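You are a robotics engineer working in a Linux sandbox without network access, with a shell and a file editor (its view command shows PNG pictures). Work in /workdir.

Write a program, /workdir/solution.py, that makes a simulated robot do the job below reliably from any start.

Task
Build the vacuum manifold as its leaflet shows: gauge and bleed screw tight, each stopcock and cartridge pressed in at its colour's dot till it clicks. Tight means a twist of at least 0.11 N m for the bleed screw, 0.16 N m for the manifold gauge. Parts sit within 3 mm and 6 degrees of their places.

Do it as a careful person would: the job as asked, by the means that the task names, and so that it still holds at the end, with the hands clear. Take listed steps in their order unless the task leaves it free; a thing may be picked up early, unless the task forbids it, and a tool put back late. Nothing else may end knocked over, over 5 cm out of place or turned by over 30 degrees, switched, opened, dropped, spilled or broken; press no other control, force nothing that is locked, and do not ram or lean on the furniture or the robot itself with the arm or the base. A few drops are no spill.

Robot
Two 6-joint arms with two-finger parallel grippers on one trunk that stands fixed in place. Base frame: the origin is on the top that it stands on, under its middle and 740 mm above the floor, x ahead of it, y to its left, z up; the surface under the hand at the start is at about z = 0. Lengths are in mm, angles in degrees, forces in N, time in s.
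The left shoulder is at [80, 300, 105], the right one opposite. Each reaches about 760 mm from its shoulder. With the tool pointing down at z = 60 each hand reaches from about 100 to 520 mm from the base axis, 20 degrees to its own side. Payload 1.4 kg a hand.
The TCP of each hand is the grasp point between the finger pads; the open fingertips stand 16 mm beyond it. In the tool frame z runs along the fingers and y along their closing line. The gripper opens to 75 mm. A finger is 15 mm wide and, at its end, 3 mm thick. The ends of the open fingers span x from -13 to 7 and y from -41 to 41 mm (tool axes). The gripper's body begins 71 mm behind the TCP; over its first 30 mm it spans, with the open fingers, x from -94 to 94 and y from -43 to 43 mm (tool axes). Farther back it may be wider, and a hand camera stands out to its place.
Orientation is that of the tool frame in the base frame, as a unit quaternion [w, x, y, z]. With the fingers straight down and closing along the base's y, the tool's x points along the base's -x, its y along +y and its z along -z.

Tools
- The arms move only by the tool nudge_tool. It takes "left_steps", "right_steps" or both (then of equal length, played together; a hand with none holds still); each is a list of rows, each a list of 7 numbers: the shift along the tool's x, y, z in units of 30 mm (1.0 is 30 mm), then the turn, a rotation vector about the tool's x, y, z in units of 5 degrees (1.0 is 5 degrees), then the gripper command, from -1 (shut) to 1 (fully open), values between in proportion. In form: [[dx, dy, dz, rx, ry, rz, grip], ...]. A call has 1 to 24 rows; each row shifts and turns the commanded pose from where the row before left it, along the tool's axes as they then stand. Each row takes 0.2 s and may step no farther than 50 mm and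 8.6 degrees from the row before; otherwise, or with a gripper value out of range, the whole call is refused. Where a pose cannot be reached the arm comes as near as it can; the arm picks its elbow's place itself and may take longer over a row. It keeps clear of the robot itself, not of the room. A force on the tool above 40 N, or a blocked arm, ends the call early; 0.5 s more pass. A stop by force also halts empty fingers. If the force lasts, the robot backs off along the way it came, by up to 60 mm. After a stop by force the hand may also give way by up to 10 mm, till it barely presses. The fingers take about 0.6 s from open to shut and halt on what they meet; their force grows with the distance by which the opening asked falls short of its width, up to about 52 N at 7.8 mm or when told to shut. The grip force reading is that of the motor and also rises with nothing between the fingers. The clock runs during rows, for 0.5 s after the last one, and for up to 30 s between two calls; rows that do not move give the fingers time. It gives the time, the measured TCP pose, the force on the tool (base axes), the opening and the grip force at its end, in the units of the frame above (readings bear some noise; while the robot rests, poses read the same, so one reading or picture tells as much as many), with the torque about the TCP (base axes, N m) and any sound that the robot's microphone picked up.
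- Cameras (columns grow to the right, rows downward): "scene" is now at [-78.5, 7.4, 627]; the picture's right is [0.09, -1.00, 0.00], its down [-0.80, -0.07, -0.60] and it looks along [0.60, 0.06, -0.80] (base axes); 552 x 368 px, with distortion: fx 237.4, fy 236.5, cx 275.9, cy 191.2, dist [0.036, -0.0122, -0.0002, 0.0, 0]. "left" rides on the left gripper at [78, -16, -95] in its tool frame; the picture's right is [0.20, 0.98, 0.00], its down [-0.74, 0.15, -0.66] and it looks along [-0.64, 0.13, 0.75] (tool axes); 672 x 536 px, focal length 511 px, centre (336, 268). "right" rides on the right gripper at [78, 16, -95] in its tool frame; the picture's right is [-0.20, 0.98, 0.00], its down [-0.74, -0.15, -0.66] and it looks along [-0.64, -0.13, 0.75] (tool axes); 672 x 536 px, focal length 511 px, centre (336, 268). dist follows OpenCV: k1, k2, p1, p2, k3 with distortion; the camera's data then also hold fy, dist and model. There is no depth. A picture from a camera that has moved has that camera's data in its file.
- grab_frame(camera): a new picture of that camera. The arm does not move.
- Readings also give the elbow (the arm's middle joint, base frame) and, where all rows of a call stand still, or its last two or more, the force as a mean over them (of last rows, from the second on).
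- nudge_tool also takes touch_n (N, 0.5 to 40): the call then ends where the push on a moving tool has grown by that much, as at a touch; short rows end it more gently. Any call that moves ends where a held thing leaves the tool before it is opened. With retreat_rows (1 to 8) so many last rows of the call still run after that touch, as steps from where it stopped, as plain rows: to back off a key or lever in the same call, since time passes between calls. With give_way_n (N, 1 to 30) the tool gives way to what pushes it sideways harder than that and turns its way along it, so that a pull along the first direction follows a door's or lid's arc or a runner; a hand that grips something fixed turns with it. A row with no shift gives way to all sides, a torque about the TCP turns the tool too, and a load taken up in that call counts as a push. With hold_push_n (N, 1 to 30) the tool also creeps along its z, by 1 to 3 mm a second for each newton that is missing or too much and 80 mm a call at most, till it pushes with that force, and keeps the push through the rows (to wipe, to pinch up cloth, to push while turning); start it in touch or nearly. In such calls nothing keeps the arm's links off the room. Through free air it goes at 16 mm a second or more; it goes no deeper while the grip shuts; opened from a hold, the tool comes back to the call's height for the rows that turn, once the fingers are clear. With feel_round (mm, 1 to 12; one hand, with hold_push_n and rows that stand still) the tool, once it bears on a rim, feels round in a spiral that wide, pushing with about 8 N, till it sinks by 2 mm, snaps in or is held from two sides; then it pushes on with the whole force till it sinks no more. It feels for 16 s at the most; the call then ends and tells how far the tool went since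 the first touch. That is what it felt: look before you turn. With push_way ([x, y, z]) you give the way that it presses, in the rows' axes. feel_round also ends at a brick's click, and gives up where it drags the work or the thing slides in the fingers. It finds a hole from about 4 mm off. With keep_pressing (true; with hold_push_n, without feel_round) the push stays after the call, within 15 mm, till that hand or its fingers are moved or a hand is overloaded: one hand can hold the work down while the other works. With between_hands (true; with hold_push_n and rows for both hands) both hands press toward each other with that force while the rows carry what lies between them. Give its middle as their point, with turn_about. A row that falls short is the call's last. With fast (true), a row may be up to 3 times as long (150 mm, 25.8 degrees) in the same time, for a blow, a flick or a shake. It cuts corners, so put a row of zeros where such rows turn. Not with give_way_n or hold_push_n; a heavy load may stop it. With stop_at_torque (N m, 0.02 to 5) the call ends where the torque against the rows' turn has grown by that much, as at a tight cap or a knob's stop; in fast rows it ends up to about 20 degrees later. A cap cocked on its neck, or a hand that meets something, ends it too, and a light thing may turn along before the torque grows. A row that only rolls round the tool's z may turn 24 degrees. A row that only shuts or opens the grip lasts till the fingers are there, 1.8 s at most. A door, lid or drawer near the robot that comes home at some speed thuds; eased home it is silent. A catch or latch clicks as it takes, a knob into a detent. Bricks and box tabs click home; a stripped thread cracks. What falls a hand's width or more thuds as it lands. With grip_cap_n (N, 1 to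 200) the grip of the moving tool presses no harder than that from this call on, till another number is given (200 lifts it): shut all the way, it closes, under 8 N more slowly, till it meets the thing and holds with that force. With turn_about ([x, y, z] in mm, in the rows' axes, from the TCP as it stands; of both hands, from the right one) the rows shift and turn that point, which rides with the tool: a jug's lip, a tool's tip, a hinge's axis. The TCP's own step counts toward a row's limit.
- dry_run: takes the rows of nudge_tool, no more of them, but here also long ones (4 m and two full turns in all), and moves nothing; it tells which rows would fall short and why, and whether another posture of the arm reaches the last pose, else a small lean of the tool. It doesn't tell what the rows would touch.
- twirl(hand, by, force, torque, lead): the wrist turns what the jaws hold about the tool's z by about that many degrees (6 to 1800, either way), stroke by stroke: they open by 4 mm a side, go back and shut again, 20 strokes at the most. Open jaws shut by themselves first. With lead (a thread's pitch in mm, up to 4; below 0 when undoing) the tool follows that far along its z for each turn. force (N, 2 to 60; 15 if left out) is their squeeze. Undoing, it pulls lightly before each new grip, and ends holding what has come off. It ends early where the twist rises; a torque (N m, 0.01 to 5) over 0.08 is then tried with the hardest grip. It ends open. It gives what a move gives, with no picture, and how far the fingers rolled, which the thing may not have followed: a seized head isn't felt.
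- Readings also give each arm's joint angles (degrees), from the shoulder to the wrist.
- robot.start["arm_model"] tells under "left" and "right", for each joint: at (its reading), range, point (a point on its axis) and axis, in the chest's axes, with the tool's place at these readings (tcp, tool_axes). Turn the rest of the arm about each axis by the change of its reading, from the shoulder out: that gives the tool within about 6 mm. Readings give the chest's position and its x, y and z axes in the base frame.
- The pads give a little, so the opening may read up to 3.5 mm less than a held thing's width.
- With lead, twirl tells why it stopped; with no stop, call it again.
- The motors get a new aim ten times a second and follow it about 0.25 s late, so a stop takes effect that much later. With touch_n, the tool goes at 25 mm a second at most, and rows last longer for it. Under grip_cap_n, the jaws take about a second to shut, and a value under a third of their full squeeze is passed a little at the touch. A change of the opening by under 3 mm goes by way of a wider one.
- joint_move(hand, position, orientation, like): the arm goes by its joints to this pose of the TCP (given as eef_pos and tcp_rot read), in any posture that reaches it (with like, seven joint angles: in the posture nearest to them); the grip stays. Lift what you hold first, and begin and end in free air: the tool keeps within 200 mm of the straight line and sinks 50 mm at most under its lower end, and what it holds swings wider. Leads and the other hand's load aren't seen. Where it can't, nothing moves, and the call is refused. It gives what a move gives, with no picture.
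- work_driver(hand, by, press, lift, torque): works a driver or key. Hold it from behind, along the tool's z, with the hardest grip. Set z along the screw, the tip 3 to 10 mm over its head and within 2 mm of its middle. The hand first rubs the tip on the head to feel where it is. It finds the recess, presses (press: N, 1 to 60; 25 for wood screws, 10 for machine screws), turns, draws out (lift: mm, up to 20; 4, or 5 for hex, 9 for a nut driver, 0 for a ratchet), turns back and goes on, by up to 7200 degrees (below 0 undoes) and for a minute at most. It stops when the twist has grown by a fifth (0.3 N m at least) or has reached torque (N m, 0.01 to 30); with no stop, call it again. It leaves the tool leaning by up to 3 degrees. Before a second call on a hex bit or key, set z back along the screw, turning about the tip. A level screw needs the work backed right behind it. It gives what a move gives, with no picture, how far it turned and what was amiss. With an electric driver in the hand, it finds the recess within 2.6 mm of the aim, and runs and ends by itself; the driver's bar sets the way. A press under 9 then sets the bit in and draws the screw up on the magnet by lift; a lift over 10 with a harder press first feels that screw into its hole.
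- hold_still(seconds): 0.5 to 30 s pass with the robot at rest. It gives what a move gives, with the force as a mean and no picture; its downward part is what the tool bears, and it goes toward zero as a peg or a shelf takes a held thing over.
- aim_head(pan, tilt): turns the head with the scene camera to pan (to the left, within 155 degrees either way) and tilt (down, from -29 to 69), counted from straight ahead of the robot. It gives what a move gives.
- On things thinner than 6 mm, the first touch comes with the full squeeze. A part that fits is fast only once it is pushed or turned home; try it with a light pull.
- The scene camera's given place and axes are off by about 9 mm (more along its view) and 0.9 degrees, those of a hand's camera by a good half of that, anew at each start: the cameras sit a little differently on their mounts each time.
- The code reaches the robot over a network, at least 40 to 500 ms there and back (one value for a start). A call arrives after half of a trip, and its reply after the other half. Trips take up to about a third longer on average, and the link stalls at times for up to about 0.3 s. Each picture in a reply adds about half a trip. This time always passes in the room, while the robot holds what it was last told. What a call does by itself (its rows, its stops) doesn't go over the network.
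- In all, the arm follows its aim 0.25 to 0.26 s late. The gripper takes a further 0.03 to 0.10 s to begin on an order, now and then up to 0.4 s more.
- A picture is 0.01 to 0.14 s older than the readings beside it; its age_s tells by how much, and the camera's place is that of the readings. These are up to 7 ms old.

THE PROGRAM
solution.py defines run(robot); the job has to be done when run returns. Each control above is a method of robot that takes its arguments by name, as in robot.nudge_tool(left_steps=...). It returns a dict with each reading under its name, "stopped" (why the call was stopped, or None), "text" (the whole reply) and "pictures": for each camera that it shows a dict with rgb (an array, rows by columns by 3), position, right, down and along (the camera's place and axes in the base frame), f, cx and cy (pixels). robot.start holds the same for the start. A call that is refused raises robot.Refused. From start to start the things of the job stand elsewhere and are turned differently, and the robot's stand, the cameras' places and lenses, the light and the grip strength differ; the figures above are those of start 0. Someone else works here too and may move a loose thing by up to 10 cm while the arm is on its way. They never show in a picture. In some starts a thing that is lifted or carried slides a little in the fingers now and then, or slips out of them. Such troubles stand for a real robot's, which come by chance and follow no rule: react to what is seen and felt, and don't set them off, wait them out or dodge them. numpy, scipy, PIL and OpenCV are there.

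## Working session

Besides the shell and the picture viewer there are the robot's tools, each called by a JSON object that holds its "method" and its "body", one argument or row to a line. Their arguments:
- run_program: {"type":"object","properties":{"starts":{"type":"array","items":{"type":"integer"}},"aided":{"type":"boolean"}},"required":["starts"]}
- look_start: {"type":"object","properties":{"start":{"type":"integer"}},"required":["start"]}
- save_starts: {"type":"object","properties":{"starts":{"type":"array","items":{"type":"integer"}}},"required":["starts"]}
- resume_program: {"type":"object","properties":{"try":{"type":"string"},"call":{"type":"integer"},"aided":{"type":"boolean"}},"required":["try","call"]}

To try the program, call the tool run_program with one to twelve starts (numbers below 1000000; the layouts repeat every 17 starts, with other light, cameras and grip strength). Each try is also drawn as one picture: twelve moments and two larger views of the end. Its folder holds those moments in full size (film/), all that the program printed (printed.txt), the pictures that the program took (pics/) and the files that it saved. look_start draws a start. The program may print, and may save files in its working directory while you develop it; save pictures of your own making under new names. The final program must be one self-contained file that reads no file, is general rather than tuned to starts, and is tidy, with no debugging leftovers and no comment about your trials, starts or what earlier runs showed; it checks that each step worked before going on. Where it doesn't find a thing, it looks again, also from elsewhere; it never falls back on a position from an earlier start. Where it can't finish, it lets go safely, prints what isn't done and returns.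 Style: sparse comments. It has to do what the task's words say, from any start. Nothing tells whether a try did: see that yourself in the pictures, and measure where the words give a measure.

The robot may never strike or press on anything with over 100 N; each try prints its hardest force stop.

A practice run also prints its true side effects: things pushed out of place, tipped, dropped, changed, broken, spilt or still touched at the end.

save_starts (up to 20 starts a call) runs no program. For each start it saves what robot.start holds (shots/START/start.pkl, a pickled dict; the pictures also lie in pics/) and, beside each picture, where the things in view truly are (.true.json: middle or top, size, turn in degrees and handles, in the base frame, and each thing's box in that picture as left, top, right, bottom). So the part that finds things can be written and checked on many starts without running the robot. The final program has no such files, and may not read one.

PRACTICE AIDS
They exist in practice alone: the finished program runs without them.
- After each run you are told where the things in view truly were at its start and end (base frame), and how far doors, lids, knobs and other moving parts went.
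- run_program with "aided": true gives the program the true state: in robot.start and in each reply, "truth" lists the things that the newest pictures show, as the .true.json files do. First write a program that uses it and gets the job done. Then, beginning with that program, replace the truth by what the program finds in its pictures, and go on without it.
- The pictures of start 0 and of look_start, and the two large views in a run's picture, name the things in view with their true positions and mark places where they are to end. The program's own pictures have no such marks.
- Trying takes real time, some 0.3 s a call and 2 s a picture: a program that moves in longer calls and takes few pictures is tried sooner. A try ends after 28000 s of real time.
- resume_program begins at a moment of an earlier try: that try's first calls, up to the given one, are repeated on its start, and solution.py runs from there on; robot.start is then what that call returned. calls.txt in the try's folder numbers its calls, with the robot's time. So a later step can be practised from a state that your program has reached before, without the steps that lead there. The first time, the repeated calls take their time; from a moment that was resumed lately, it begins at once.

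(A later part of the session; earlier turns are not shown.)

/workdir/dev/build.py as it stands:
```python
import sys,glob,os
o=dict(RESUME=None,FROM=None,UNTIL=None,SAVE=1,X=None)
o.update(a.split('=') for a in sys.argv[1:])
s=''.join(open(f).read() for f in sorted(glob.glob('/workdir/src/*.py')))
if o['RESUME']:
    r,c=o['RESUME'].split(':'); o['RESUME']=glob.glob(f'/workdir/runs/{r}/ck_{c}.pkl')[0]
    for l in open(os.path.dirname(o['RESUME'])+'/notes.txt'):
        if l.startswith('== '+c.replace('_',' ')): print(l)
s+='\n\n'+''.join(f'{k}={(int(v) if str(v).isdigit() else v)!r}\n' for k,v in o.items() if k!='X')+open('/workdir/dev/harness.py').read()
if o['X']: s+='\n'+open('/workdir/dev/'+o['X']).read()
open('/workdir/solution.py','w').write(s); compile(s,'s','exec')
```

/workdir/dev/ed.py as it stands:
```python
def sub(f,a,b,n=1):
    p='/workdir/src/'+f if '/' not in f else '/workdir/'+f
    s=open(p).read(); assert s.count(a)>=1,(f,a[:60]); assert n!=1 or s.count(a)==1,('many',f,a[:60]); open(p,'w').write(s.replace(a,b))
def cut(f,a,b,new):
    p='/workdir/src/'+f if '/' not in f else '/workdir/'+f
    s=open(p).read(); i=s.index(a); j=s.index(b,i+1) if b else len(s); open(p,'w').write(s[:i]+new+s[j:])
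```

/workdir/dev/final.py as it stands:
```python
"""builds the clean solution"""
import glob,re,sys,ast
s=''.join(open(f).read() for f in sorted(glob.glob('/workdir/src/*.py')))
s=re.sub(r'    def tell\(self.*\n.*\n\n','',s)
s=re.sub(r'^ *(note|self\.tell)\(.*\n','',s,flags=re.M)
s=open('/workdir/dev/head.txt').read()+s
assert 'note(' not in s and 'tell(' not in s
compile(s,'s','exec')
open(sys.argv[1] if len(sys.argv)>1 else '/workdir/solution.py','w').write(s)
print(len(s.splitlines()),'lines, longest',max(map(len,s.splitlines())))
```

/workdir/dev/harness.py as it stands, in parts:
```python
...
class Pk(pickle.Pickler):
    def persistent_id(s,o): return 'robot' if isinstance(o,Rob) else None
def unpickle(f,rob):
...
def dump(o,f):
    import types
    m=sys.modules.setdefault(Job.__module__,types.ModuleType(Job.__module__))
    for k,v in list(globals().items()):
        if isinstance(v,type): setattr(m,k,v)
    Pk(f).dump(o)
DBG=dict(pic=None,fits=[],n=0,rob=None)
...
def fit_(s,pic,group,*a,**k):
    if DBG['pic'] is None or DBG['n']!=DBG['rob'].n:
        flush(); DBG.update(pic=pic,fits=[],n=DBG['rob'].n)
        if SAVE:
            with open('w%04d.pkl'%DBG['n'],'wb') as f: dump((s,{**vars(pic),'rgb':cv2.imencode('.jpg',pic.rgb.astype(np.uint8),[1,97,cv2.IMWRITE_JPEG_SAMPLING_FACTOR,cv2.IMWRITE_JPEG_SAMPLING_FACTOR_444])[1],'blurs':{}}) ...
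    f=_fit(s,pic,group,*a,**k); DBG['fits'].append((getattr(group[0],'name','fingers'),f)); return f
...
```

```bash
cd /workdir; df -h . | tail -1; du -sh runs; python dev/final.py; OMP_NUM_THREADS=1 python dev/smoke.py 30 | tail -3; python dev/build.py; OMP_NUM_THREADS=1 python dev/smoke.py 30 | tail -3; cp -r src old/src_8
```

```text
/dev/vda        252G   67G   15G  82% /
64G	runs
2109 lines, longest 129
smoke ok
smoke ok
```

```bash
cd /workdir; du -sh runs/022_start68/* 2>/dev/null | sort -h | tail -3; du -sch runs/022_start68/w*.pkl runs/022_start68/d*.jpg | tail -1; du -sh runs/* | awk '{print $1,$2}' | sed 's/runs\///' | awk '{printf "%s ",$0} END{print ""}' | cut -c1-1200
```

```text
42M	runs/022_start68/w0649.pkl
42M	runs/022_start68/w0652.pkl
59M	runs/022_start68/pics
2.7G	total
48M 015_start0 35M 015_start1 78M 015_start3 71M 015_start4 134M 017_start11 102M 017_start15 221M 017_start16 159M 017_start2 137M 017_start5 138M 017_start6 88M 017_start8 206M 017_start9 89M 018_start0 94M 018_start10 95M 018_start12 83M 018_start13 83M 018_start14 93M 018_start3 97M 018_start7 211M 019_start17 238M 019_start18 141M 019_start19 201M 019_start20 202M 019_start21 214M 019_start24 204M 019_start25 216M 019_start27 201M 019_start29 209M 019_start30 107M 019_start31 196M 019_start32 1021M 020_start34 4.4G 020_start36 4.2G 020_start39 2.5G 020_start42 2.8G 022_start36 2.9G 022_start62 3.0G 022_start68 2.5G 022_start69 3.1G 022_start71 3.0G 022_start72 2.5G 022_start73 2.8G 022_start74 2.8G 022_start76 3.2G 022_start77 2.3G 023_start78 2.5G 023_start79 1.3G 023_start80 2.3G 023_start81 2.4G 023_start82 2.1G 023_start83 3.1G 023_start84 2.0G 023_start85 2.1G 023_start87 
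```

```bash
cd /workdir; rm -f runs/020_*/w*.pkl runs/022_*/w*.pkl runs/023_start{78,79,81,82,84,85,87}/w*.pkl; python - <<'E'
import sys; sys.path.insert(0,'/workdir/dev')
from ed import *
sub('dev/harness.py',"return 'robot' if isinstance(o,Rob) else None","return 'robot' if isinstance(o,(Rob,Picture)) else None")
sub('dev/harness.py',"with open('w%04d.pkl'%DBG['n'],'wb') as f: dump(","for a in s.arms: a.reply={k:v for k,v in a.reply.items() if k!='pictures'}\n            with open('w%04d.pkl'%DBG['n'],'wb') as f: dump(")
E
python dev/build.py; OMP_NUM_THREADS=1 python dev/smoke.py 30 | tail -3; ls -laS /tmp/smoke | head -4; df -h . | tail -1
```

```text
[2] ENDED TypeError('Value after * must be an iterable, not Arm')
total 1031484
-rw-r--r-- 1 agent agent 46652964 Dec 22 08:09 w0048.pkl
-rw-r--r-- 1 agent agent 46652829 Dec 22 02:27 w0038.pkl
-rw-r--r-- 1 agent agent 46652820 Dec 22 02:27 w0044.pkl
/dev/vda        252G   18G   64G  22% /
```

```bash
cd /workdir; rm -rf /tmp/smoke; sed -i "s/for a in s.arms: a.reply={k:v for k,v in a.reply.items() if k!='pictures'}/for m in s.arms: m.reply={k_:v for k_,v in m.reply.items() if k_!='pictures'}/" dev/harness.py; python dev/build.py; OMP_NUM_THREADS=1 python dev/smoke.py 30 | tail -3; ls -laS /tmp/smoke | head -4
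```

```text
total 14700
-rw-r--r-- 1 agent agent 677843 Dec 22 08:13 w0003.pkl
-rw-r--r-- 1 agent agent 677216 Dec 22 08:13 w0002.pkl
-rw-r--r-- 1 agent agent 675970 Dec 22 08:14 w0047.pkl
smoke ok
```

{"method": "run_program", "body": {
  "starts": [100,101,102,103,104,105,106,107,108,109,110,111],
  "aided": false
}}

```text
start 100: the program ran to its end; ended at 1374 s after 620 calls; force stops 0; side effects: none; picture: runs/024_start100/film.png
truly, at the start (base frame, mm): manifold base middle [259.0, 24.0, 9.0], turned -90.0 degrees; vial insert middle [137.0, 26.0, 9.0], turned -107.0 degrees; amber vial middle [292.0, 283.0, 32.0], turned -98.0 degrees; amber vial middle [284.0, 231.0, 32.0], turned -98.0 degrees; amber vial middle [339.0, 276.0, 32.0], turned -98.0 degrees; amber vial middle [332.0, 225.0, 32.0], turned -98.0 degrees; manifold chamber middle [457.0, 30.0, 37.0], turned -96.0 degrees; manifold lid middle [354.0, 21.0, 9.0], turned -89.0 degrees; bleed screw middle [228.0, 292.0, 26.0], turned -98.0 degrees; manifold gauge middle [221.0, 240.0, 33.0], turned -98.0 degrees; red stopcock middle [284.0, -192.0, 31.0], turned -110.0 degrees; yellow stopcock middle [201.0, -162.0, 31.0], turned -110.0 degrees; green stopcock middle [325.0, -207.0, 31.0], turned -110.0 degrees; blue stopcock middle [242.0, -177.0, 31.0], turned -110.0 degrees; red cartridge middle [230.0, -224.0, 40.0], turned -110.0 degrees; yellow cartridge middle [313.0, -253.0, 40.0], turned -110.0 degrees
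truly, at the end (base frame, mm): manifold base middle [259.0, 24.0, 9.0], turned -90.0 degrees; vial insert middle [260.0, 69.0, 20.0], turned -90.0 degrees; amber vial middle [260.0, 50.0, 39.0], turned 180.0 degrees; amber vial middle [259.0, 14.0, 39.0], turned -150.0 degrees; amber vial middle [259.0, 123.0, 39.0], turned 180.0 degrees; amber vial middle [259.0, 86.0, 39.0], turned -160.0 degrees; manifold chamber middle [259.0, 24.0, 48.0], turned -91.0 degrees; manifold lid middle [259.0, 24.0, 87.0], turned -91.0 degrees; bleed screw middle [258.0, -25.0, 99.0], turned 150.0 degrees; manifold gauge middle [257.0, -74.0, 107.0], turned -174.0 degrees; red stopcock middle [255.0, 123.0, 98.0], turned -90.0 degrees; yellow stopcock middle [255.0, 87.0, 98.0], turned -94.0 degrees; green stopcock middle [254.0, 51.0, 98.0], turned -90.0 degrees; blue stopcock middle [254.0, 15.0, 98.0], turned -91.0 degrees; red cartridge middle [260.0, 123.0, 148.0], turned -119.0 degrees; yellow cartridge middle [259.0, 88.0, 154.0], turned -35.0 degrees
[620] all done

start 101: the program ran to its end; ended at 1347 s after 630 calls; force stops 0; side effects: none; picture: runs/024_start101/film.png
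truly, at the start (base frame, mm): manifold base middle [312.0, 27.0, 9.0], turned -88.0 degrees; vial insert middle [213.0, -32.0, 9.0], turned -90.0 degrees; amber vial middle [309.0, 302.0, 32.0], turned -121.0 degrees; amber vial middle [282.0, 257.0, 32.0], turned -121.0 degrees; amber vial middle [350.0, 278.0, 32.0], turned -121.0 degrees; amber vial middle [324.0, 233.0, 32.0], turned -121.0 degrees; manifold chamber middle [495.0, 78.0, 37.0], turned -91.0 degrees; manifold lid middle [413.0, 24.0, 9.0], turned -87.0 degrees; bleed screw middle [254.0, 334.0, 26.0], turned -121.0 degrees; manifold gauge middle [227.0, 290.0, 33.0], turned -121.0 degrees; red stopcock middle [282.0, -232.0, 31.0], turned -62.0 degrees; yellow stopcock middle [204.0, -274.0, 31.0], turned -62.0 degrees; green stopcock middle [320.0, -212.0, 31.0], turned -62.0 degrees; blue stopcock middle [243.0, -253.0, 31.0], turned -62.0 degrees; red cartridge middle [270.0, -293.0, 40.0], turned -62.0 degrees; yellow cartridge middle [347.0, -252.0, 40.0], turned -62.0 degrees
truly, at the end (base frame, mm): manifold base middle [312.0, 27.0, 9.0], turned -88.0 degrees; vial insert middle [310.0, 73.0, 20.0], turned -88.0 degrees; amber vial middle [311.0, 54.0, 39.0], turned -178.0 degrees; amber vial middle [312.0, 19.0, 39.0], turned -148.0 degrees; amber vial middle [310.0, 90.0, 39.0], turned 172.0 degrees; manifold chamber middle [312.0, 27.0, 48.0], turned -88.0 degrees; manifold lid middle [312.0, 27.0, 87.0], turned -88.0 degrees; bleed screw middle [314.0, -22.0, 99.0], turned 152.0 degrees; manifold gauge middle [315.0, -71.0, 107.0], turned 142.0 degrees; red stopcock middle [304.0, 126.0, 98.0], turned -88.0 degrees; yellow stopcock middle [305.0, 90.0, 98.0], turned -87.0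 degrees; green stopcock middle [307.0, 54.0, 98.0], turned -88.0 degrees; blue stopcock middle [308.0, 18.0, 98.0], turned -88.0 degrees; red cartridge middle [309.0, 126.0, 148.0], turned -48.0 degrees; yellow cartridge middle [311.0, 90.0, 148.0], turned 13.0 degrees; green cartridge middle [311.0, 54.0, 148.0], turned 63.0 degrees
[630] all done

start 102: the program ran to its end; ended at 1444 s after 626 calls; force stops 0; side effects: none; picture: runs/024_start102/film.png
truly, at the start (base frame, mm): manifold base middle [305.0, -50.0, 9.0], turned -85.0 degrees; vial insert middle [210.0, -82.0, 9.0], turned -96.0 degrees; amber vial middle [286.0, 241.0, 32.0], turned -87.0 degrees; amber vial middle [289.0, 189.0, 32.0], turned -87.0 degrees; amber vial middle [334.0, 244.0, 32.0], turned -87.0 degrees; amber vial middle [336.0, 192.0, 32.0], turned -87.0 degrees; manifold chamber middle [515.0, 83.0, 37.0], turned -86.0 degrees; manifold lid middle [428.0, 7.0, 9.0], turned -89.0 degrees; bleed screw middle [222.0, 238.0, 26.0], turned -87.0 degrees; manifold gauge middle [225.0, 186.0, 33.0], turned -87.0 degrees; red stopcock middle [375.0, -288.0, 31.0], turned -114.0 degrees; yellow stopcock middle [295.0, -251.0, 31.0], turned -114.0 degrees; green stopcock middle [415.0, -306.0, 31.0], turned -114.0 degrees; blue stopcock middle [335.0, -270.0, 31.0], turned -114.0 degrees; red cartridge middle [319.0, -315.0, 40.0], turned -114.0 degrees; yellow cartridge middle [399.0, -351.0, 40.0], turned -114.0 degrees
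truly, at the end (base frame, mm): manifold base middle [305.0, -50.0, 9.0], turned -85.0 degrees; vial insert middle [302.0, -5.0, 20.0], turned -85.0 degrees; manifold chamber middle [305.0, -51.0, 48.0], turned -86.0 degrees; manifold lid middle [305.0, -51.0, 87.0], turned -86.0 degrees; bleed screw middle [308.0, -100.0, 99.0], turned -75.0 degrees; manifold gauge middle [312.0, -149.0, 107.0], turned -146.0 degrees; red stopcock middle [293.0, 47.0, 98.0], turned -86.0 degrees; yellow stopcock middle [295.0, 12.0, 98.0], turned -85.0 degrees; green stopcock middle [298.0, -24.0, 98.0], turned -86.0 degrees; blue stopcock middle [301.0, -60.0, 98.0], turned -85.0 degrees; red cartridge middle [297.0, 48.0, 148.0], turned -46.0 degrees; yellow cartridge middle [300.0, 12.0, 148.0], turned -26.0 degrees; green cartridge middle [303.0, -24.0, 148.0], turned -16.0 degrees; blue cartridge middle [306.0, -60.0, 148.0], turned -15.0 degrees; cartridge stand middle [349.0, -302.0, 14.0], turned -114.0 degrees; vial stand middle [279.0, 215.0, 11.0], turned -87.0 degrees
[626] all done

start 103: the program ran to its end; ended at 994 s after 445 calls; force stops 0; side effects: none; picture: runs/024_start103/film.png
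truly, at the start (base frame, mm): manifold base middle [295.0, -52.0, 9.0], turned -91.0 degrees; vial insert middle [185.0, -59.0, 9.0], turned -79.0 degrees; amber vial middle [280.0, 239.0, 32.0], turned -126.0 degrees; amber vial middle [250.0, 197.0, 32.0], turned -126.0 degrees; amber vial middle [319.0, 211.0, 32.0], turned -126.0 degrees; amber vial middle [289.0, 169.0, 32.0], turned -126.0 degrees; manifold chamber middle [499.0, -116.0, 37.0], turned -91.0 degrees; manifold lid middle [395.0, -51.0, 9.0], turned -86.0 degrees; bleed screw middle [228.0, 276.0, 26.0], turned -126.0 degrees; manifold gauge middle [198.0, 234.0, 33.0], turned -126.0 degrees; red stopcock middle [345.0, -290.0, 31.0], turned -102.0 degrees; yellow stopcock middle [259.0, -271.0, 31.0], turned -102.0 degrees; green stopcock middle [387.0, -299.0, 31.0], turned -102.0 degrees; blue stopcock middle [302.0, -280.0, 31.0], turned -102.0 degrees; red cartridge middle [296.0, -328.0, 40.0], turned -102.0 degrees; yellow cartridge middle [382.0, -347.0, 40.0], turned -102.0 degrees
truly, at the end (base frame, mm): manifold base middle [295.0, -52.0, 9.0], turned -91.0 degrees; vial insert middle [296.0, -7.0, 20.0], turned -91.0 degrees; amber vial middle [295.0, -24.0, 39.0], turned 169.0 degrees; amber vial middle [295.0, -60.0, 39.0], turned -151.0 degrees; amber vial middle [297.0, 47.0, 39.0], turned 169.0 degrees; amber vial middle [297.0, 12.0, 39.0], turned 179.0 degrees; manifold chamber middle [294.0, -53.0, 48.0], turned -91.0 degrees; manifold lid middle [278.0, -139.0, 94.0], turned 80.0 degrees; bleed screw middle [287.0, -91.0, 110.0], turned -176.0 degrees; manifold gauge middle [198.0, 234.0, 34.0], turned -126.0 degrees; red stopcock middle [345.0, -290.0, 31.0],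 turned -102.0 degrees; yellow stopcock middle [259.0, -271.0, 31.0], turned -102.0 degrees; green stopcock middle [387.0, -299.0, 31.0], turned -102.0 degrees; red cartridge middle [296.0, -328.0, 40.0], turned -102.0 degrees; yellow cartridge middle [382.0, -347.0, 40.0], turned -102.0 degrees; green cartridge middle [253.0, -319.0, 40.0], turned -102.0 degrees
[289] the screw does not sit in its place yet; trying again
[391] the fingers missed the screw; trying again
[399] the screw is not where it was; trying again
[407] the screw is not where it was; trying again
[415] the screw is not where it was; trying again
[423] the screw is not where it was; trying again
[431] the screw is not where it was; trying again
[439] the screw is not where it was; trying again
[442] ENDED Trouble('the screw could not be fitted')

start 104: the program ran to its end; ended at 1370 s after 638 calls; force stops 0; side effects: none; picture: runs/024_start104/film.png
truly, at the start (base frame, mm): manifold base middle [260.0, 24.0, 9.0], turned -91.0 degrees; vial insert middle [159.0, -46.0, 9.0], turned -71.0 degrees; amber vial middle [302.0, 333.0, 32.0], turned -88.0 degrees; amber vial middle [304.0, 281.0, 32.0], turned -88.0 degrees; amber vial middle [350.0, 335.0, 32.0], turned -88.0 degrees; amber vial middle [352.0, 283.0, 32.0], turned -88.0 degrees; manifold chamber middle [460.0, 10.0, 37.0], turned -87.0 degrees; manifold lid middle [367.0, 80.0, 9.0], turned -85.0 degrees; bleed screw middle [238.0, 331.0, 26.0], turned -88.0 degrees; manifold gauge middle [240.0, 279.0, 33.0], turned -88.0 degrees; red stopcock middle [270.0, -219.0, 31.0], turned -110.0 degrees; yellow stopcock middle [187.0, -189.0, 31.0], turned -110.0 degrees; green stopcock middle [311.0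, -234.0, 31.0], turned -110.0 degrees; blue stopcock middle [228.0, -204.0, 31.0], turned -110.0 degrees; red cartridge middle [216.0, -251.0, 40.0], turned -110.0 degrees; yellow cartridge middle [299.0, -281.0, 40.0], turned -110.0 degrees
truly, at the end (base frame, mm): manifold base middle [260.0, 24.0, 9.0], turned -91.0 degrees; vial insert middle [261.0, 69.0, 20.0], turned -91.0 degrees; amber vial middle [260.0, 14.0, 39.0], turned -141.0 degrees; amber vial middle [262.0, 124.0, 39.0], turned 179.0 degrees; amber vial middle [262.0, 87.0, 39.0], turned 179.0 degrees; manifold chamber middle [260.0, 23.0, 48.0], turned -91.0 degrees; manifold lid middle [260.0, 24.0, 87.0], turned -92.0 degrees; bleed screw middle [259.0, -25.0, 99.0], turned 149.0 degrees; manifold gauge middle [257.0, -74.0, 107.0], turned 178.0 degrees; red stopcock middle [259.0, 124.0, 98.0], turned -106.0 degrees; yellow stopcock middle [258.0, 87.0, 98.0], turned -91.0 degrees; green stopcock middle [257.0, 51.0, 98.0], turned -92.0 degrees; blue stopcock middle [256.0, 15.0, 98.0], turned -92.0 degrees; red cartridge middle [263.0, 123.0, 154.0], turned -120.0 degrees; yellow cartridge middle [262.0, 86.0, 148.0], turned -31.0 degrees; green cartridge middle [261.0, 51.0, 148.0], turned -122.0 degrees
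[46] the insert has been moved by 72 mm
[46] the way to the insert has changed; trying again
[638] all done

start 105: the program ran to its end; ended at 1550 s after 625 calls; force stops 0; side effects: none; picture: runs/024_start105/film.png
truly, at the start (base frame, mm): manifold base middle [297.0, 13.0, 9.0], turned -89.0 degrees; vial insert middle [170.0, -12.0, 9.0], turned -85.0 degrees; amber vial middle [330.0, 324.0, 32.0], turned -63.0 degrees; amber vial middle [354.0, 277.0, 32.0], turned -63.0 degrees; amber vial middle [373.0, 345.0, 32.0], turned -63.0 degrees; amber vial middle [397.0, 299.0, 32.0], turned -63.0 degrees; manifold chamber middle [504.0, 15.0, 37.0], turned -87.0 degrees; manifold lid middle [405.0, 11.0, 9.0], turned -98.0 degrees; bleed screw middle [273.0, 295.0, 26.0], turned -63.0 degrees; manifold gauge middle [297.0, 248.0, 33.0], turned -63.0 degrees; red stopcock middle [317.0, -232.0, 31.0], turned -75.0 degrees; yellow stopcock middle [232.0, -255.0, 31.0], turned -75.0 degrees; green stopcock middle [359.0, -221.0, 31.0], turned -75.0 degrees; blue stopcock middle [274.0, -244.0, 31.0], turned -75.0 degrees; red cartridge middle [291.0, -289.0, 40.0], turned -75.0 degrees; yellow cartridge middle [376.0, -266.0, 40.0], turned -75.0 degrees
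truly, at the end (base frame, mm): manifold base middle [297.0, 13.0, 9.0], turned -89.0 degrees; vial insert middle [297.0, 58.0, 20.0], turned -89.0 degrees; amber vial middle [298.0, 40.0, 39.0], turned -179.0 degrees; amber vial middle [298.0, 3.0, 39.0], turned -140.0 degrees; amber vial middle [297.0, 112.0, 39.0], turned -19.0 degrees; manifold chamber middle [297.0, 13.0, 48.0], turned -89.0 degrees; manifold lid middle [296.0, 13.0, 87.0], turned -89.0 degrees; bleed screw middle [297.0, -36.0, 99.0], turned -59.0 degrees; manifold gauge middle [297.0, -85.0, 107.0], turned -109.0 degrees; red stopcock middle [291.0, 112.0, 98.0], turned -89.0 degrees; yellow stopcock middle [291.0, 76.0, 98.0], turned -88.0 degrees; green stopcock middle [292.0, 40.0, 98.0], turned -89.0 degrees; blue stopcock middle [292.0, 4.0, 98.0], turned -89.0 degrees; red cartridge middle [295.0, 112.0, 148.0], turned -19.0 degrees; yellow cartridge middle [296.0, 76.0, 148.0], turned -3.0 degrees; green cartridge middle [296.0, 40.0, 148.0], turned 61.0 degrees
[625] all done

start 106: the program ran to its end; ended at 1738 s after 525 calls; force stops 0; side effects: none; picture: runs/024_start106/film.png
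truly, at the start (base frame, mm): manifold base middle [305.0, -53.0, 9.0], turned -87.0 degrees; vial insert middle [197.0, -2.0, 9.0], turned -93.0 degrees; amber vial middle [358.0, 229.0, 32.0], turned -85.0 degrees; amber vial middle [362.0, 177.0, 32.0], turned -85.0 degrees; amber vial middle [406.0, 232.0, 32.0], turned -85.0 degrees; amber vial middle [410.0, 181.0, 32.0], turned -85.0 degrees; manifold chamber middle [520.0, -112.0, 37.0], turned -93.0 degrees; manifold lid middle [412.0, -8.0, 9.0], turned -93.0 degrees; bleed screw middle [294.0, 223.0, 26.0], turned -85.0 degrees; manifold gauge middle [299.0, 172.0, 33.0], turned -85.0 degrees; red stopcock middle [331.0, -252.0, 31.0], turned -75.0 degrees; yellow stopcock middle [246.0, -275.0, 31.0], turned -75.0 degrees; green stopcock middle [373.0, -240.0, 31.0], turned -75.0 degrees; blue stopcock middle [288.0, -263.0, 31.0], turned -75.0 degrees; red cartridge middle [305.0, -309.0, 40.0], turned -75.0 degrees; yellow cartridge middle [390.0, -285.0, 40.0], turned -75.0 degrees
truly, at the end (base frame, mm): manifold base middle [305.0, -53.0, 9.0], turned -87.0 degrees; vial insert middle [302.0, -8.0, 20.0], turned -86.0 degrees; amber vial middle [304.0, -26.0, 39.0], turned -157.0 degrees; amber vial middle [306.0, -62.0, 39.0], turned -126.0 degrees; amber vial middle [298.0, 47.0, 39.0], turned -26.0 degrees; amber vial middle [302.0, 10.0, 39.0], turned -156.0 degrees; manifold chamber middle [304.0, -53.0, 48.0], turned -87.0 degrees; manifold gauge middle [299.0, 172.0, 34.0], turned -85.0 degrees; green cartridge middle [263.0, -320.0, 40.0], turned -75.0 degrees; vial stand middle [352.0, 202.0, 11.0], turned -85.0 degrees; spacer tube middle [345.0, 405.0, 19.0], turned -90.0 degrees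; basket thumb nut middle [295.0, 470.0, 8.0], turned -90.0 degrees; shaft nut middle [352.0, 467.0, 13.0], turned -90.0 degrees; white wiper roller middle [406.0, 435.0, 33.0], turned -90.0 degrees; roller peg stand middle [430.0, 435.0, 11.0], turned -90.0 degrees; basket thumb nut middle [275.0, 535.0, 8.0], turned -90.0 degrees
[222] the lid slipped out of the right hand; trying again
[522] the lid is nowhere to be seen
[522] ENDED Trouble('the lid could not be fitted')

start 107: the program ran to its end; ended at 1551 s after 673 calls; force stops 0; side effects: none; picture: runs/024_start107/film.png
truly, at the start (base frame, mm): manifold base middle [314.0, 25.0, 9.0], turned -91.0 degrees; vial insert middle [197.0, -3.0, 9.0], turned -81.0 degrees; amber vial middle [315.0, 282.0, 32.0], turned -121.0 degrees; amber vial middle [288.0, 237.0, 32.0], turned -121.0 degrees; amber vial middle [356.0, 257.0, 32.0], turned -121.0 degrees; amber vial middle [329.0, 212.0, 32.0], turned -121.0 degrees; manifold chamber middle [498.0, -30.0, 37.0], turned -84.0 degrees; manifold lid middle [412.0, 20.0, 9.0], turned -90.0 degrees; bleed screw middle [260.0, 314.0, 26.0], turned -121.0 degrees; manifold gauge middle [233.0, 270.0, 33.0], turned -121.0 degrees; red stopcock middle [329.0, -241.0, 31.0], turned -104.0 degrees; yellow stopcock middle [243.0, -219.0, 31.0], turned -104.0 degrees; green stopcock middle [371.0, -252.0, 31.0], turned -104.0 degrees; blue stopcock middle [286.0, -230.0, 31.0], turned -104.0 degrees; red cartridge middle [278.0, -278.0, 40.0], turned -104.0 degrees; yellow cartridge middle [364.0, -299.0, 40.0], turned -104.0 degrees
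truly, at the end (base frame, mm): manifold base middle [314.0, 25.0, 9.0], turned -91.0 degrees; vial insert middle [315.0, 70.0, 20.0], turned -91.0 degrees; amber vial middle [314.0, 16.0, 39.0], turned -130.0 degrees; amber vial middle [316.0, 125.0, 39.0], turned -71.0 degrees; amber vial middle [315.0, 89.0, 39.0], turned -51.0 degrees; manifold chamber middle [314.0, 25.0, 48.0], turned -91.0 degrees; manifold lid middle [314.0, 25.0, 87.0], turned -91.0 degrees; bleed screw middle [313.0, -24.0, 99.0], turned 159.0 degrees; manifold gauge middle [311.0, -73.0, 107.0], turned -122.0 degrees; red stopcock middle [312.0, 124.0, 98.0], turned -91.0 degrees; yellow stopcock middle [311.0, 88.0, 98.0], turned -91.0 degrees; green stopcock middle [310.0, 52.0, 98.0], turned -92.0 degrees; blue stopcock middle [309.0, 16.0, 98.0], turned -92.0 degrees; red cartridge middle [316.0, 124.0, 148.0], turned -21.0 degrees; yellow cartridge middle [316.0, 88.0, 148.0], turned -31.0 degrees; green cartridge middle [314.0, 52.0, 148.0], turned -82.0 degrees
[673] all done

start 108: the program ran to its end; ended at 1161 s after 462 calls; force stops 0; side effects: none; picture: runs/024_start108/film.png
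truly, at the start (base frame, mm): manifold base middle [313.0, 14.0, 9.0], turned -91.0 degrees; vial insert middle [196.0, 54.0, 9.0], turned -77.0 degrees; amber vial middle [434.0, 281.0, 32.0], turned -100.0 degrees; amber vial middle [425.0, 230.0, 32.0], turned -100.0 degrees; amber vial middle [481.0, 273.0, 32.0], turned -100.0 degrees; amber vial middle [472.0, 221.0, 32.0], turned -100.0 degrees; manifold chamber middle [502.0, 56.0, 37.0], turned -95.0 degrees; manifold lid middle [405.0, -36.0, 9.0], turned -91.0 degrees; bleed screw middle [371.0, 292.0, 26.0], turned -100.0 degrees; manifold gauge middle [362.0, 241.0, 33.0], turned -100.0 degrees; red stopcock middle [365.0, -218.0, 31.0], turned -92.0 degrees; yellow stopcock middle [277.0, -216.0, 31.0], turned -92.0 degrees; green stopcock middle [408.0, -219.0, 31.0], turned -92.0 degrees; blue stopcock middle [321.0, -217.0, 31.0], turned -92.0 degrees; red cartridge middle [324.0, -265.0, 40.0], turned -92.0 degrees; yellow cartridge middle [412.0, -267.0, 40.0], turned -92.0 degrees
truly, at the end (base frame, mm): manifold base middle [313.0, 14.0, 9.0], turned -91.0 degrees; vial insert middle [314.0, 59.0, 20.0], turned -91.0 degrees; amber vial middle [314.0, 41.0, 39.0], turned 169.0 degrees; amber vial middle [314.0, 5.0, 39.0], turned -131.0 degrees; amber vial middle [314.0, 113.0, 39.0], turned 170.0 degrees; amber vial middle [314.0, 78.0, 39.0], turned 170.0 degrees; manifold chamber middle [314.0, 15.0, 48.0], turned -91.0 degrees; manifold lid middle [325.0, -4.0, 94.0], turned -100.0 degrees; bleed screw middle [317.0, -52.0, 112.0], turned 119.0 degrees; manifold gauge middle [362.0, 241.0, 34.0], turned -100.0 degrees; red stopcock middle [365.0, -218.0, 31.0], turned -92.0 degrees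; yellow stopcock middle [277.0, -216.0, 31.0], turned -92.0 degrees; green stopcock middle [408.0, -219.0, 31.0], turned -92.0 degrees; blue stopcock middle [321.0, -217.0, 31.0], turned -92.0 degrees; red cartridge middle [324.0, -265.0, 40.0], turned -92.0 degrees; yellow cartridge middle [412.0, -267.0, 40.0], turned -92.0 degrees
[303] the left arm cannot reach [314. -52. 135.]; trying again
[307] the left arm cannot reach [315. -58. 143.]; trying again
[309] the left arm cannot reach [315. -58. 143.]; trying again
[311] the left arm cannot reach [315. -58. 143.]; trying again
[345] the screw is not where it was; trying again
[371] the screw is not where it was; trying again
[421] the screw does not sit in its place yet; trying again
[456] the screw cannot be made out; trying again
[459] ENDED Trouble('the screw could not be fitted')

start 109: the program ran to its end; ended at 1672 s after 766 calls; force stops 0; side effects: none; picture: runs/024_start109/film.png
truly, at the start (base frame, mm): manifold base middle [314.0, -4.0, 9.0], turned -91.0 degrees; vial insert middle [189.0, 33.0, 9.0], turned -81.0 degrees; amber vial middle [385.0, 273.0, 32.0], turned -104.0 degrees; amber vial middle [372.0, 223.0, 32.0], turned -104.0 degrees; amber vial middle [431.0, 261.0, 32.0], turned -104.0 degrees; amber vial middle [418.0, 211.0, 32.0], turned -104.0 degrees; manifold chamber middle [506.0, 3.0, 37.0], turned -80.0 degrees; manifold lid middle [412.0, -8.0, 9.0], turned -91.0 degrees; bleed screw middle [323.0, 289.0, 26.0], turned -104.0 degrees; manifold gauge middle [310.0, 239.0, 33.0], turned -104.0 degrees; red stopcock middle [292.0, -275.0, 31.0], turned -55.0 degrees; yellow stopcock middle [220.0, -326.0, 31.0], turned -55.0 degrees;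 green stopcock middle [328.0, -249.0, 31.0], turned -55.0 degrees; blue stopcock middle [256.0, -300.0, 31.0], turned -55.0 degrees; red cartridge middle [287.0, -337.0, 40.0], turned -55.0 degrees; yellow cartridge middle [359.0, -286.0, 40.0], turned -55.0 degrees
truly, at the end (base frame, mm): manifold base middle [314.0, -4.0, 9.0], turned -91.0 degrees; vial insert middle [316.0, 42.0, 20.0], turned -91.0 degrees; amber vial middle [315.0, 24.0, 39.0], turned 179.0 degrees; amber vial middle [315.0, 96.0, 39.0], turned -51.0 degrees; amber vial middle [316.0, 59.0, 39.0], turned 179.0 degrees; manifold chamber middle [314.0, -4.0, 48.0], turned -91.0 degrees; manifold lid middle [314.0, -3.0, 87.0], turned -92.0 degrees; bleed screw middle [313.0, -52.0, 99.0], turned 138.0 degrees; manifold gauge middle [312.0, -101.0, 107.0], turned -141.0 degrees; red stopcock middle [312.0, 96.0, 98.0], turned -92.0 degrees; yellow stopcock middle [311.0, 60.0, 98.0], turned -92.0 degrees; green stopcock middle [310.0, 24.0, 98.0], turned -92.0 degrees; blue stopcock middle [309.0, -12.0, 98.0], turned -92.0 degrees; red cartridge middle [317.0, 96.0, 148.0], turned -11.0 degrees; yellow cartridge middle [316.0, 60.0, 148.0], turned 9.0 degrees; green cartridge middle [315.0, 24.0, 148.0], turned 79.0 degrees
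[330] the screw does not sit in its place yet; trying again
[766] all done

start 110: the program ran to its end; ended at 2404 s after 909 calls; force stops 0; side effects: none; picture: runs/024_start110/film.png
truly, at the start (base frame, mm): manifold base middle [300.0, -24.0, 9.0], turned -91.0 degrees; vial insert middle [182.0, -5.0, 9.0], turned -62.0 degrees; amber vial middle [258.0, 247.0, 32.0], turned -79.0 degrees; amber vial middle [268.0, 196.0, 32.0], turned -79.0 degrees; amber vial middle [305.0, 256.0, 32.0], turned -79.0 degrees; amber vial middle [315.0, 205.0, 32.0], turned -79.0 degrees; manifold chamber middle [517.0, -30.0, 37.0], turned -92.0 degrees; manifold lid middle [411.0, -3.0, 9.0], turned -87.0 degrees; bleed screw middle [195.0, 234.0, 26.0], turned -79.0 degrees; manifold gauge middle [205.0, 183.0, 33.0], turned -79.0 degrees; red stopcock middle [339.0, -227.0, 31.0], turned -107.0 degrees; yellow stopcock middle [255.0, -200.0, 31.0], turned -107.0 degrees; green stopcock middle [381.0, -240.0, 31.0], turned -107.0 degrees; blue stopcock middle [297.0, -213.0, 31.0], turned -107.0 degrees; red cartridge middle [287.0, -261.0, 40.0], turned -107.0 degrees; yellow cartridge middle [371.0, -287.0, 40.0], turned -107.0 degrees
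truly, at the end (base frame, mm): manifold base middle [300.0, -24.0, 9.0], turned -91.0 degrees; vial insert middle [301.0, 21.0, 20.0], turned -92.0 degrees; amber vial middle [299.0, 3.0, 39.0], turned -161.0 degrees; amber vial middle [299.0, -32.0, 39.0], turned -113.0 degrees; amber vial middle [302.0, 75.0, 39.0], turned -21.0 degrees; amber vial middle [300.0, 39.0, 39.0], turned -151.0 degrees; manifold chamber middle [300.0, -24.0, 48.0], turned -91.0 degrees; manifold lid middle [299.0, -23.0, 87.0], turned -91.0 degrees; bleed screw middle [298.0, -72.0, 99.0], turned 13.0 degrees; manifold gauge middle [297.0, -121.0, 107.0], turned -82.0 degrees; red stopcock middle [297.0, 76.0, 98.0], turned -91.0 degrees; yellow stopcock middle [296.0, 40.0, 98.0], turned -92.0 degrees; green stopcock middle [295.0, 4.0, 98.0], turned -90.0 degrees; blue stopcock middle [294.0, -32.0, 98.0], turned -90.0 degrees; red cartridge middle [301.0, 76.0, 148.0], turned -41.0 degrees; yellow cartridge middle [300.0, 40.0, 148.0], turned -22.0 degrees
[305] the left arm cannot reach [300. -94. 134.]; trying again
[309] the left arm cannot reach [305. -95. 142.]; trying again
[311] the left arm cannot reach [305. -95. 142.]; trying again
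[313] the left arm cannot reach [305. -95. 142.]; trying again
[425] the screw does not go in; trying again
[437] the right arm cannot reach [299. -77. 137.]; trying again
[589] the gauge is not where it was; trying again
[909] all done

start 111: the program ran to its end; ended at 1338 s after 627 calls; force stops 0; side effects: none; picture: runs/024_start111/film.png
truly, at the start (base frame, mm): manifold base middle [317.0, -37.0, 9.0], turned -88.0 degrees; vial insert middle [205.0, -82.0, 9.0], turned -60.0 degrees; amber vial middle [303.0, 233.0, 32.0], turned -105.0 degrees; amber vial middle [289.0, 183.0, 32.0], turned -105.0 degrees; amber vial middle [349.0, 220.0, 32.0], turned -105.0 degrees; amber vial middle [336.0, 170.0, 32.0], turned -105.0 degrees; manifold chamber middle [512.0, -43.0, 37.0], turned -81.0 degrees; manifold lid middle [412.0, -30.0, 9.0], turned -90.0 degrees; bleed screw middle [241.0, 250.0, 26.0], turned -105.0 degrees; manifold gauge middle [227.0, 200.0, 33.0], turned -105.0 degrees; red stopcock middle [492.0, -220.0, 31.0], turned -92.0 degrees; yellow stopcock middle [404.0, -218.0, 31.0], turned -92.0 degrees; green stopcock middle [536.0, -221.0, 31.0], turned -92.0 degrees; blue stopcock middle [448.0, -219.0, 31.0], turned -92.0 degrees; red cartridge middle [451.0, -267.0, 40.0], turned -92.0 degrees; yellow cartridge middle [539.0, -269.0, 40.0], turned -92.0 degrees
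truly, at the end (base frame, mm): manifold base middle [317.0, -37.0, 9.0], turned -88.0 degrees; vial insert middle [316.0, 9.0, 20.0], turned -88.0 degrees; manifold chamber middle [317.0, -37.0, 48.0], turned -89.0 degrees; manifold lid middle [317.0, -37.0, 87.0], turned -89.0 degrees; bleed screw middle [318.0, -86.0, 99.0], turned -69.0 degrees; manifold gauge middle [319.0, -135.0, 107.0], turned -179.0 degrees; red stopcock middle [311.0, 62.0, 98.0], turned -89.0 degrees; yellow stopcock middle [311.0, 26.0, 98.0], turned -88.0 degrees; green stopcock middle [312.0, -10.0, 98.0], turned -89.0 degrees; blue stopcock middle [313.0, -46.0, 98.0], turned -89.0 degrees; red cartridge middle [315.0, 62.0, 148.0], turned -39.0 degrees; yellow cartridge middle [316.0, 26.0, 148.0], turned -18.0 degrees; green cartridge middle [317.0, -10.0, 148.0], turned -8.0 degrees; blue cartridge middle [318.0, -46.0, 148.0], turned -8.0 degrees; vial stand middle [288.0, 210.0, 11.0], turned -105.0 degrees; white wiper roller middle [406.0, 387.0, 33.0], turned -90.0 degrees
[627] all done
```

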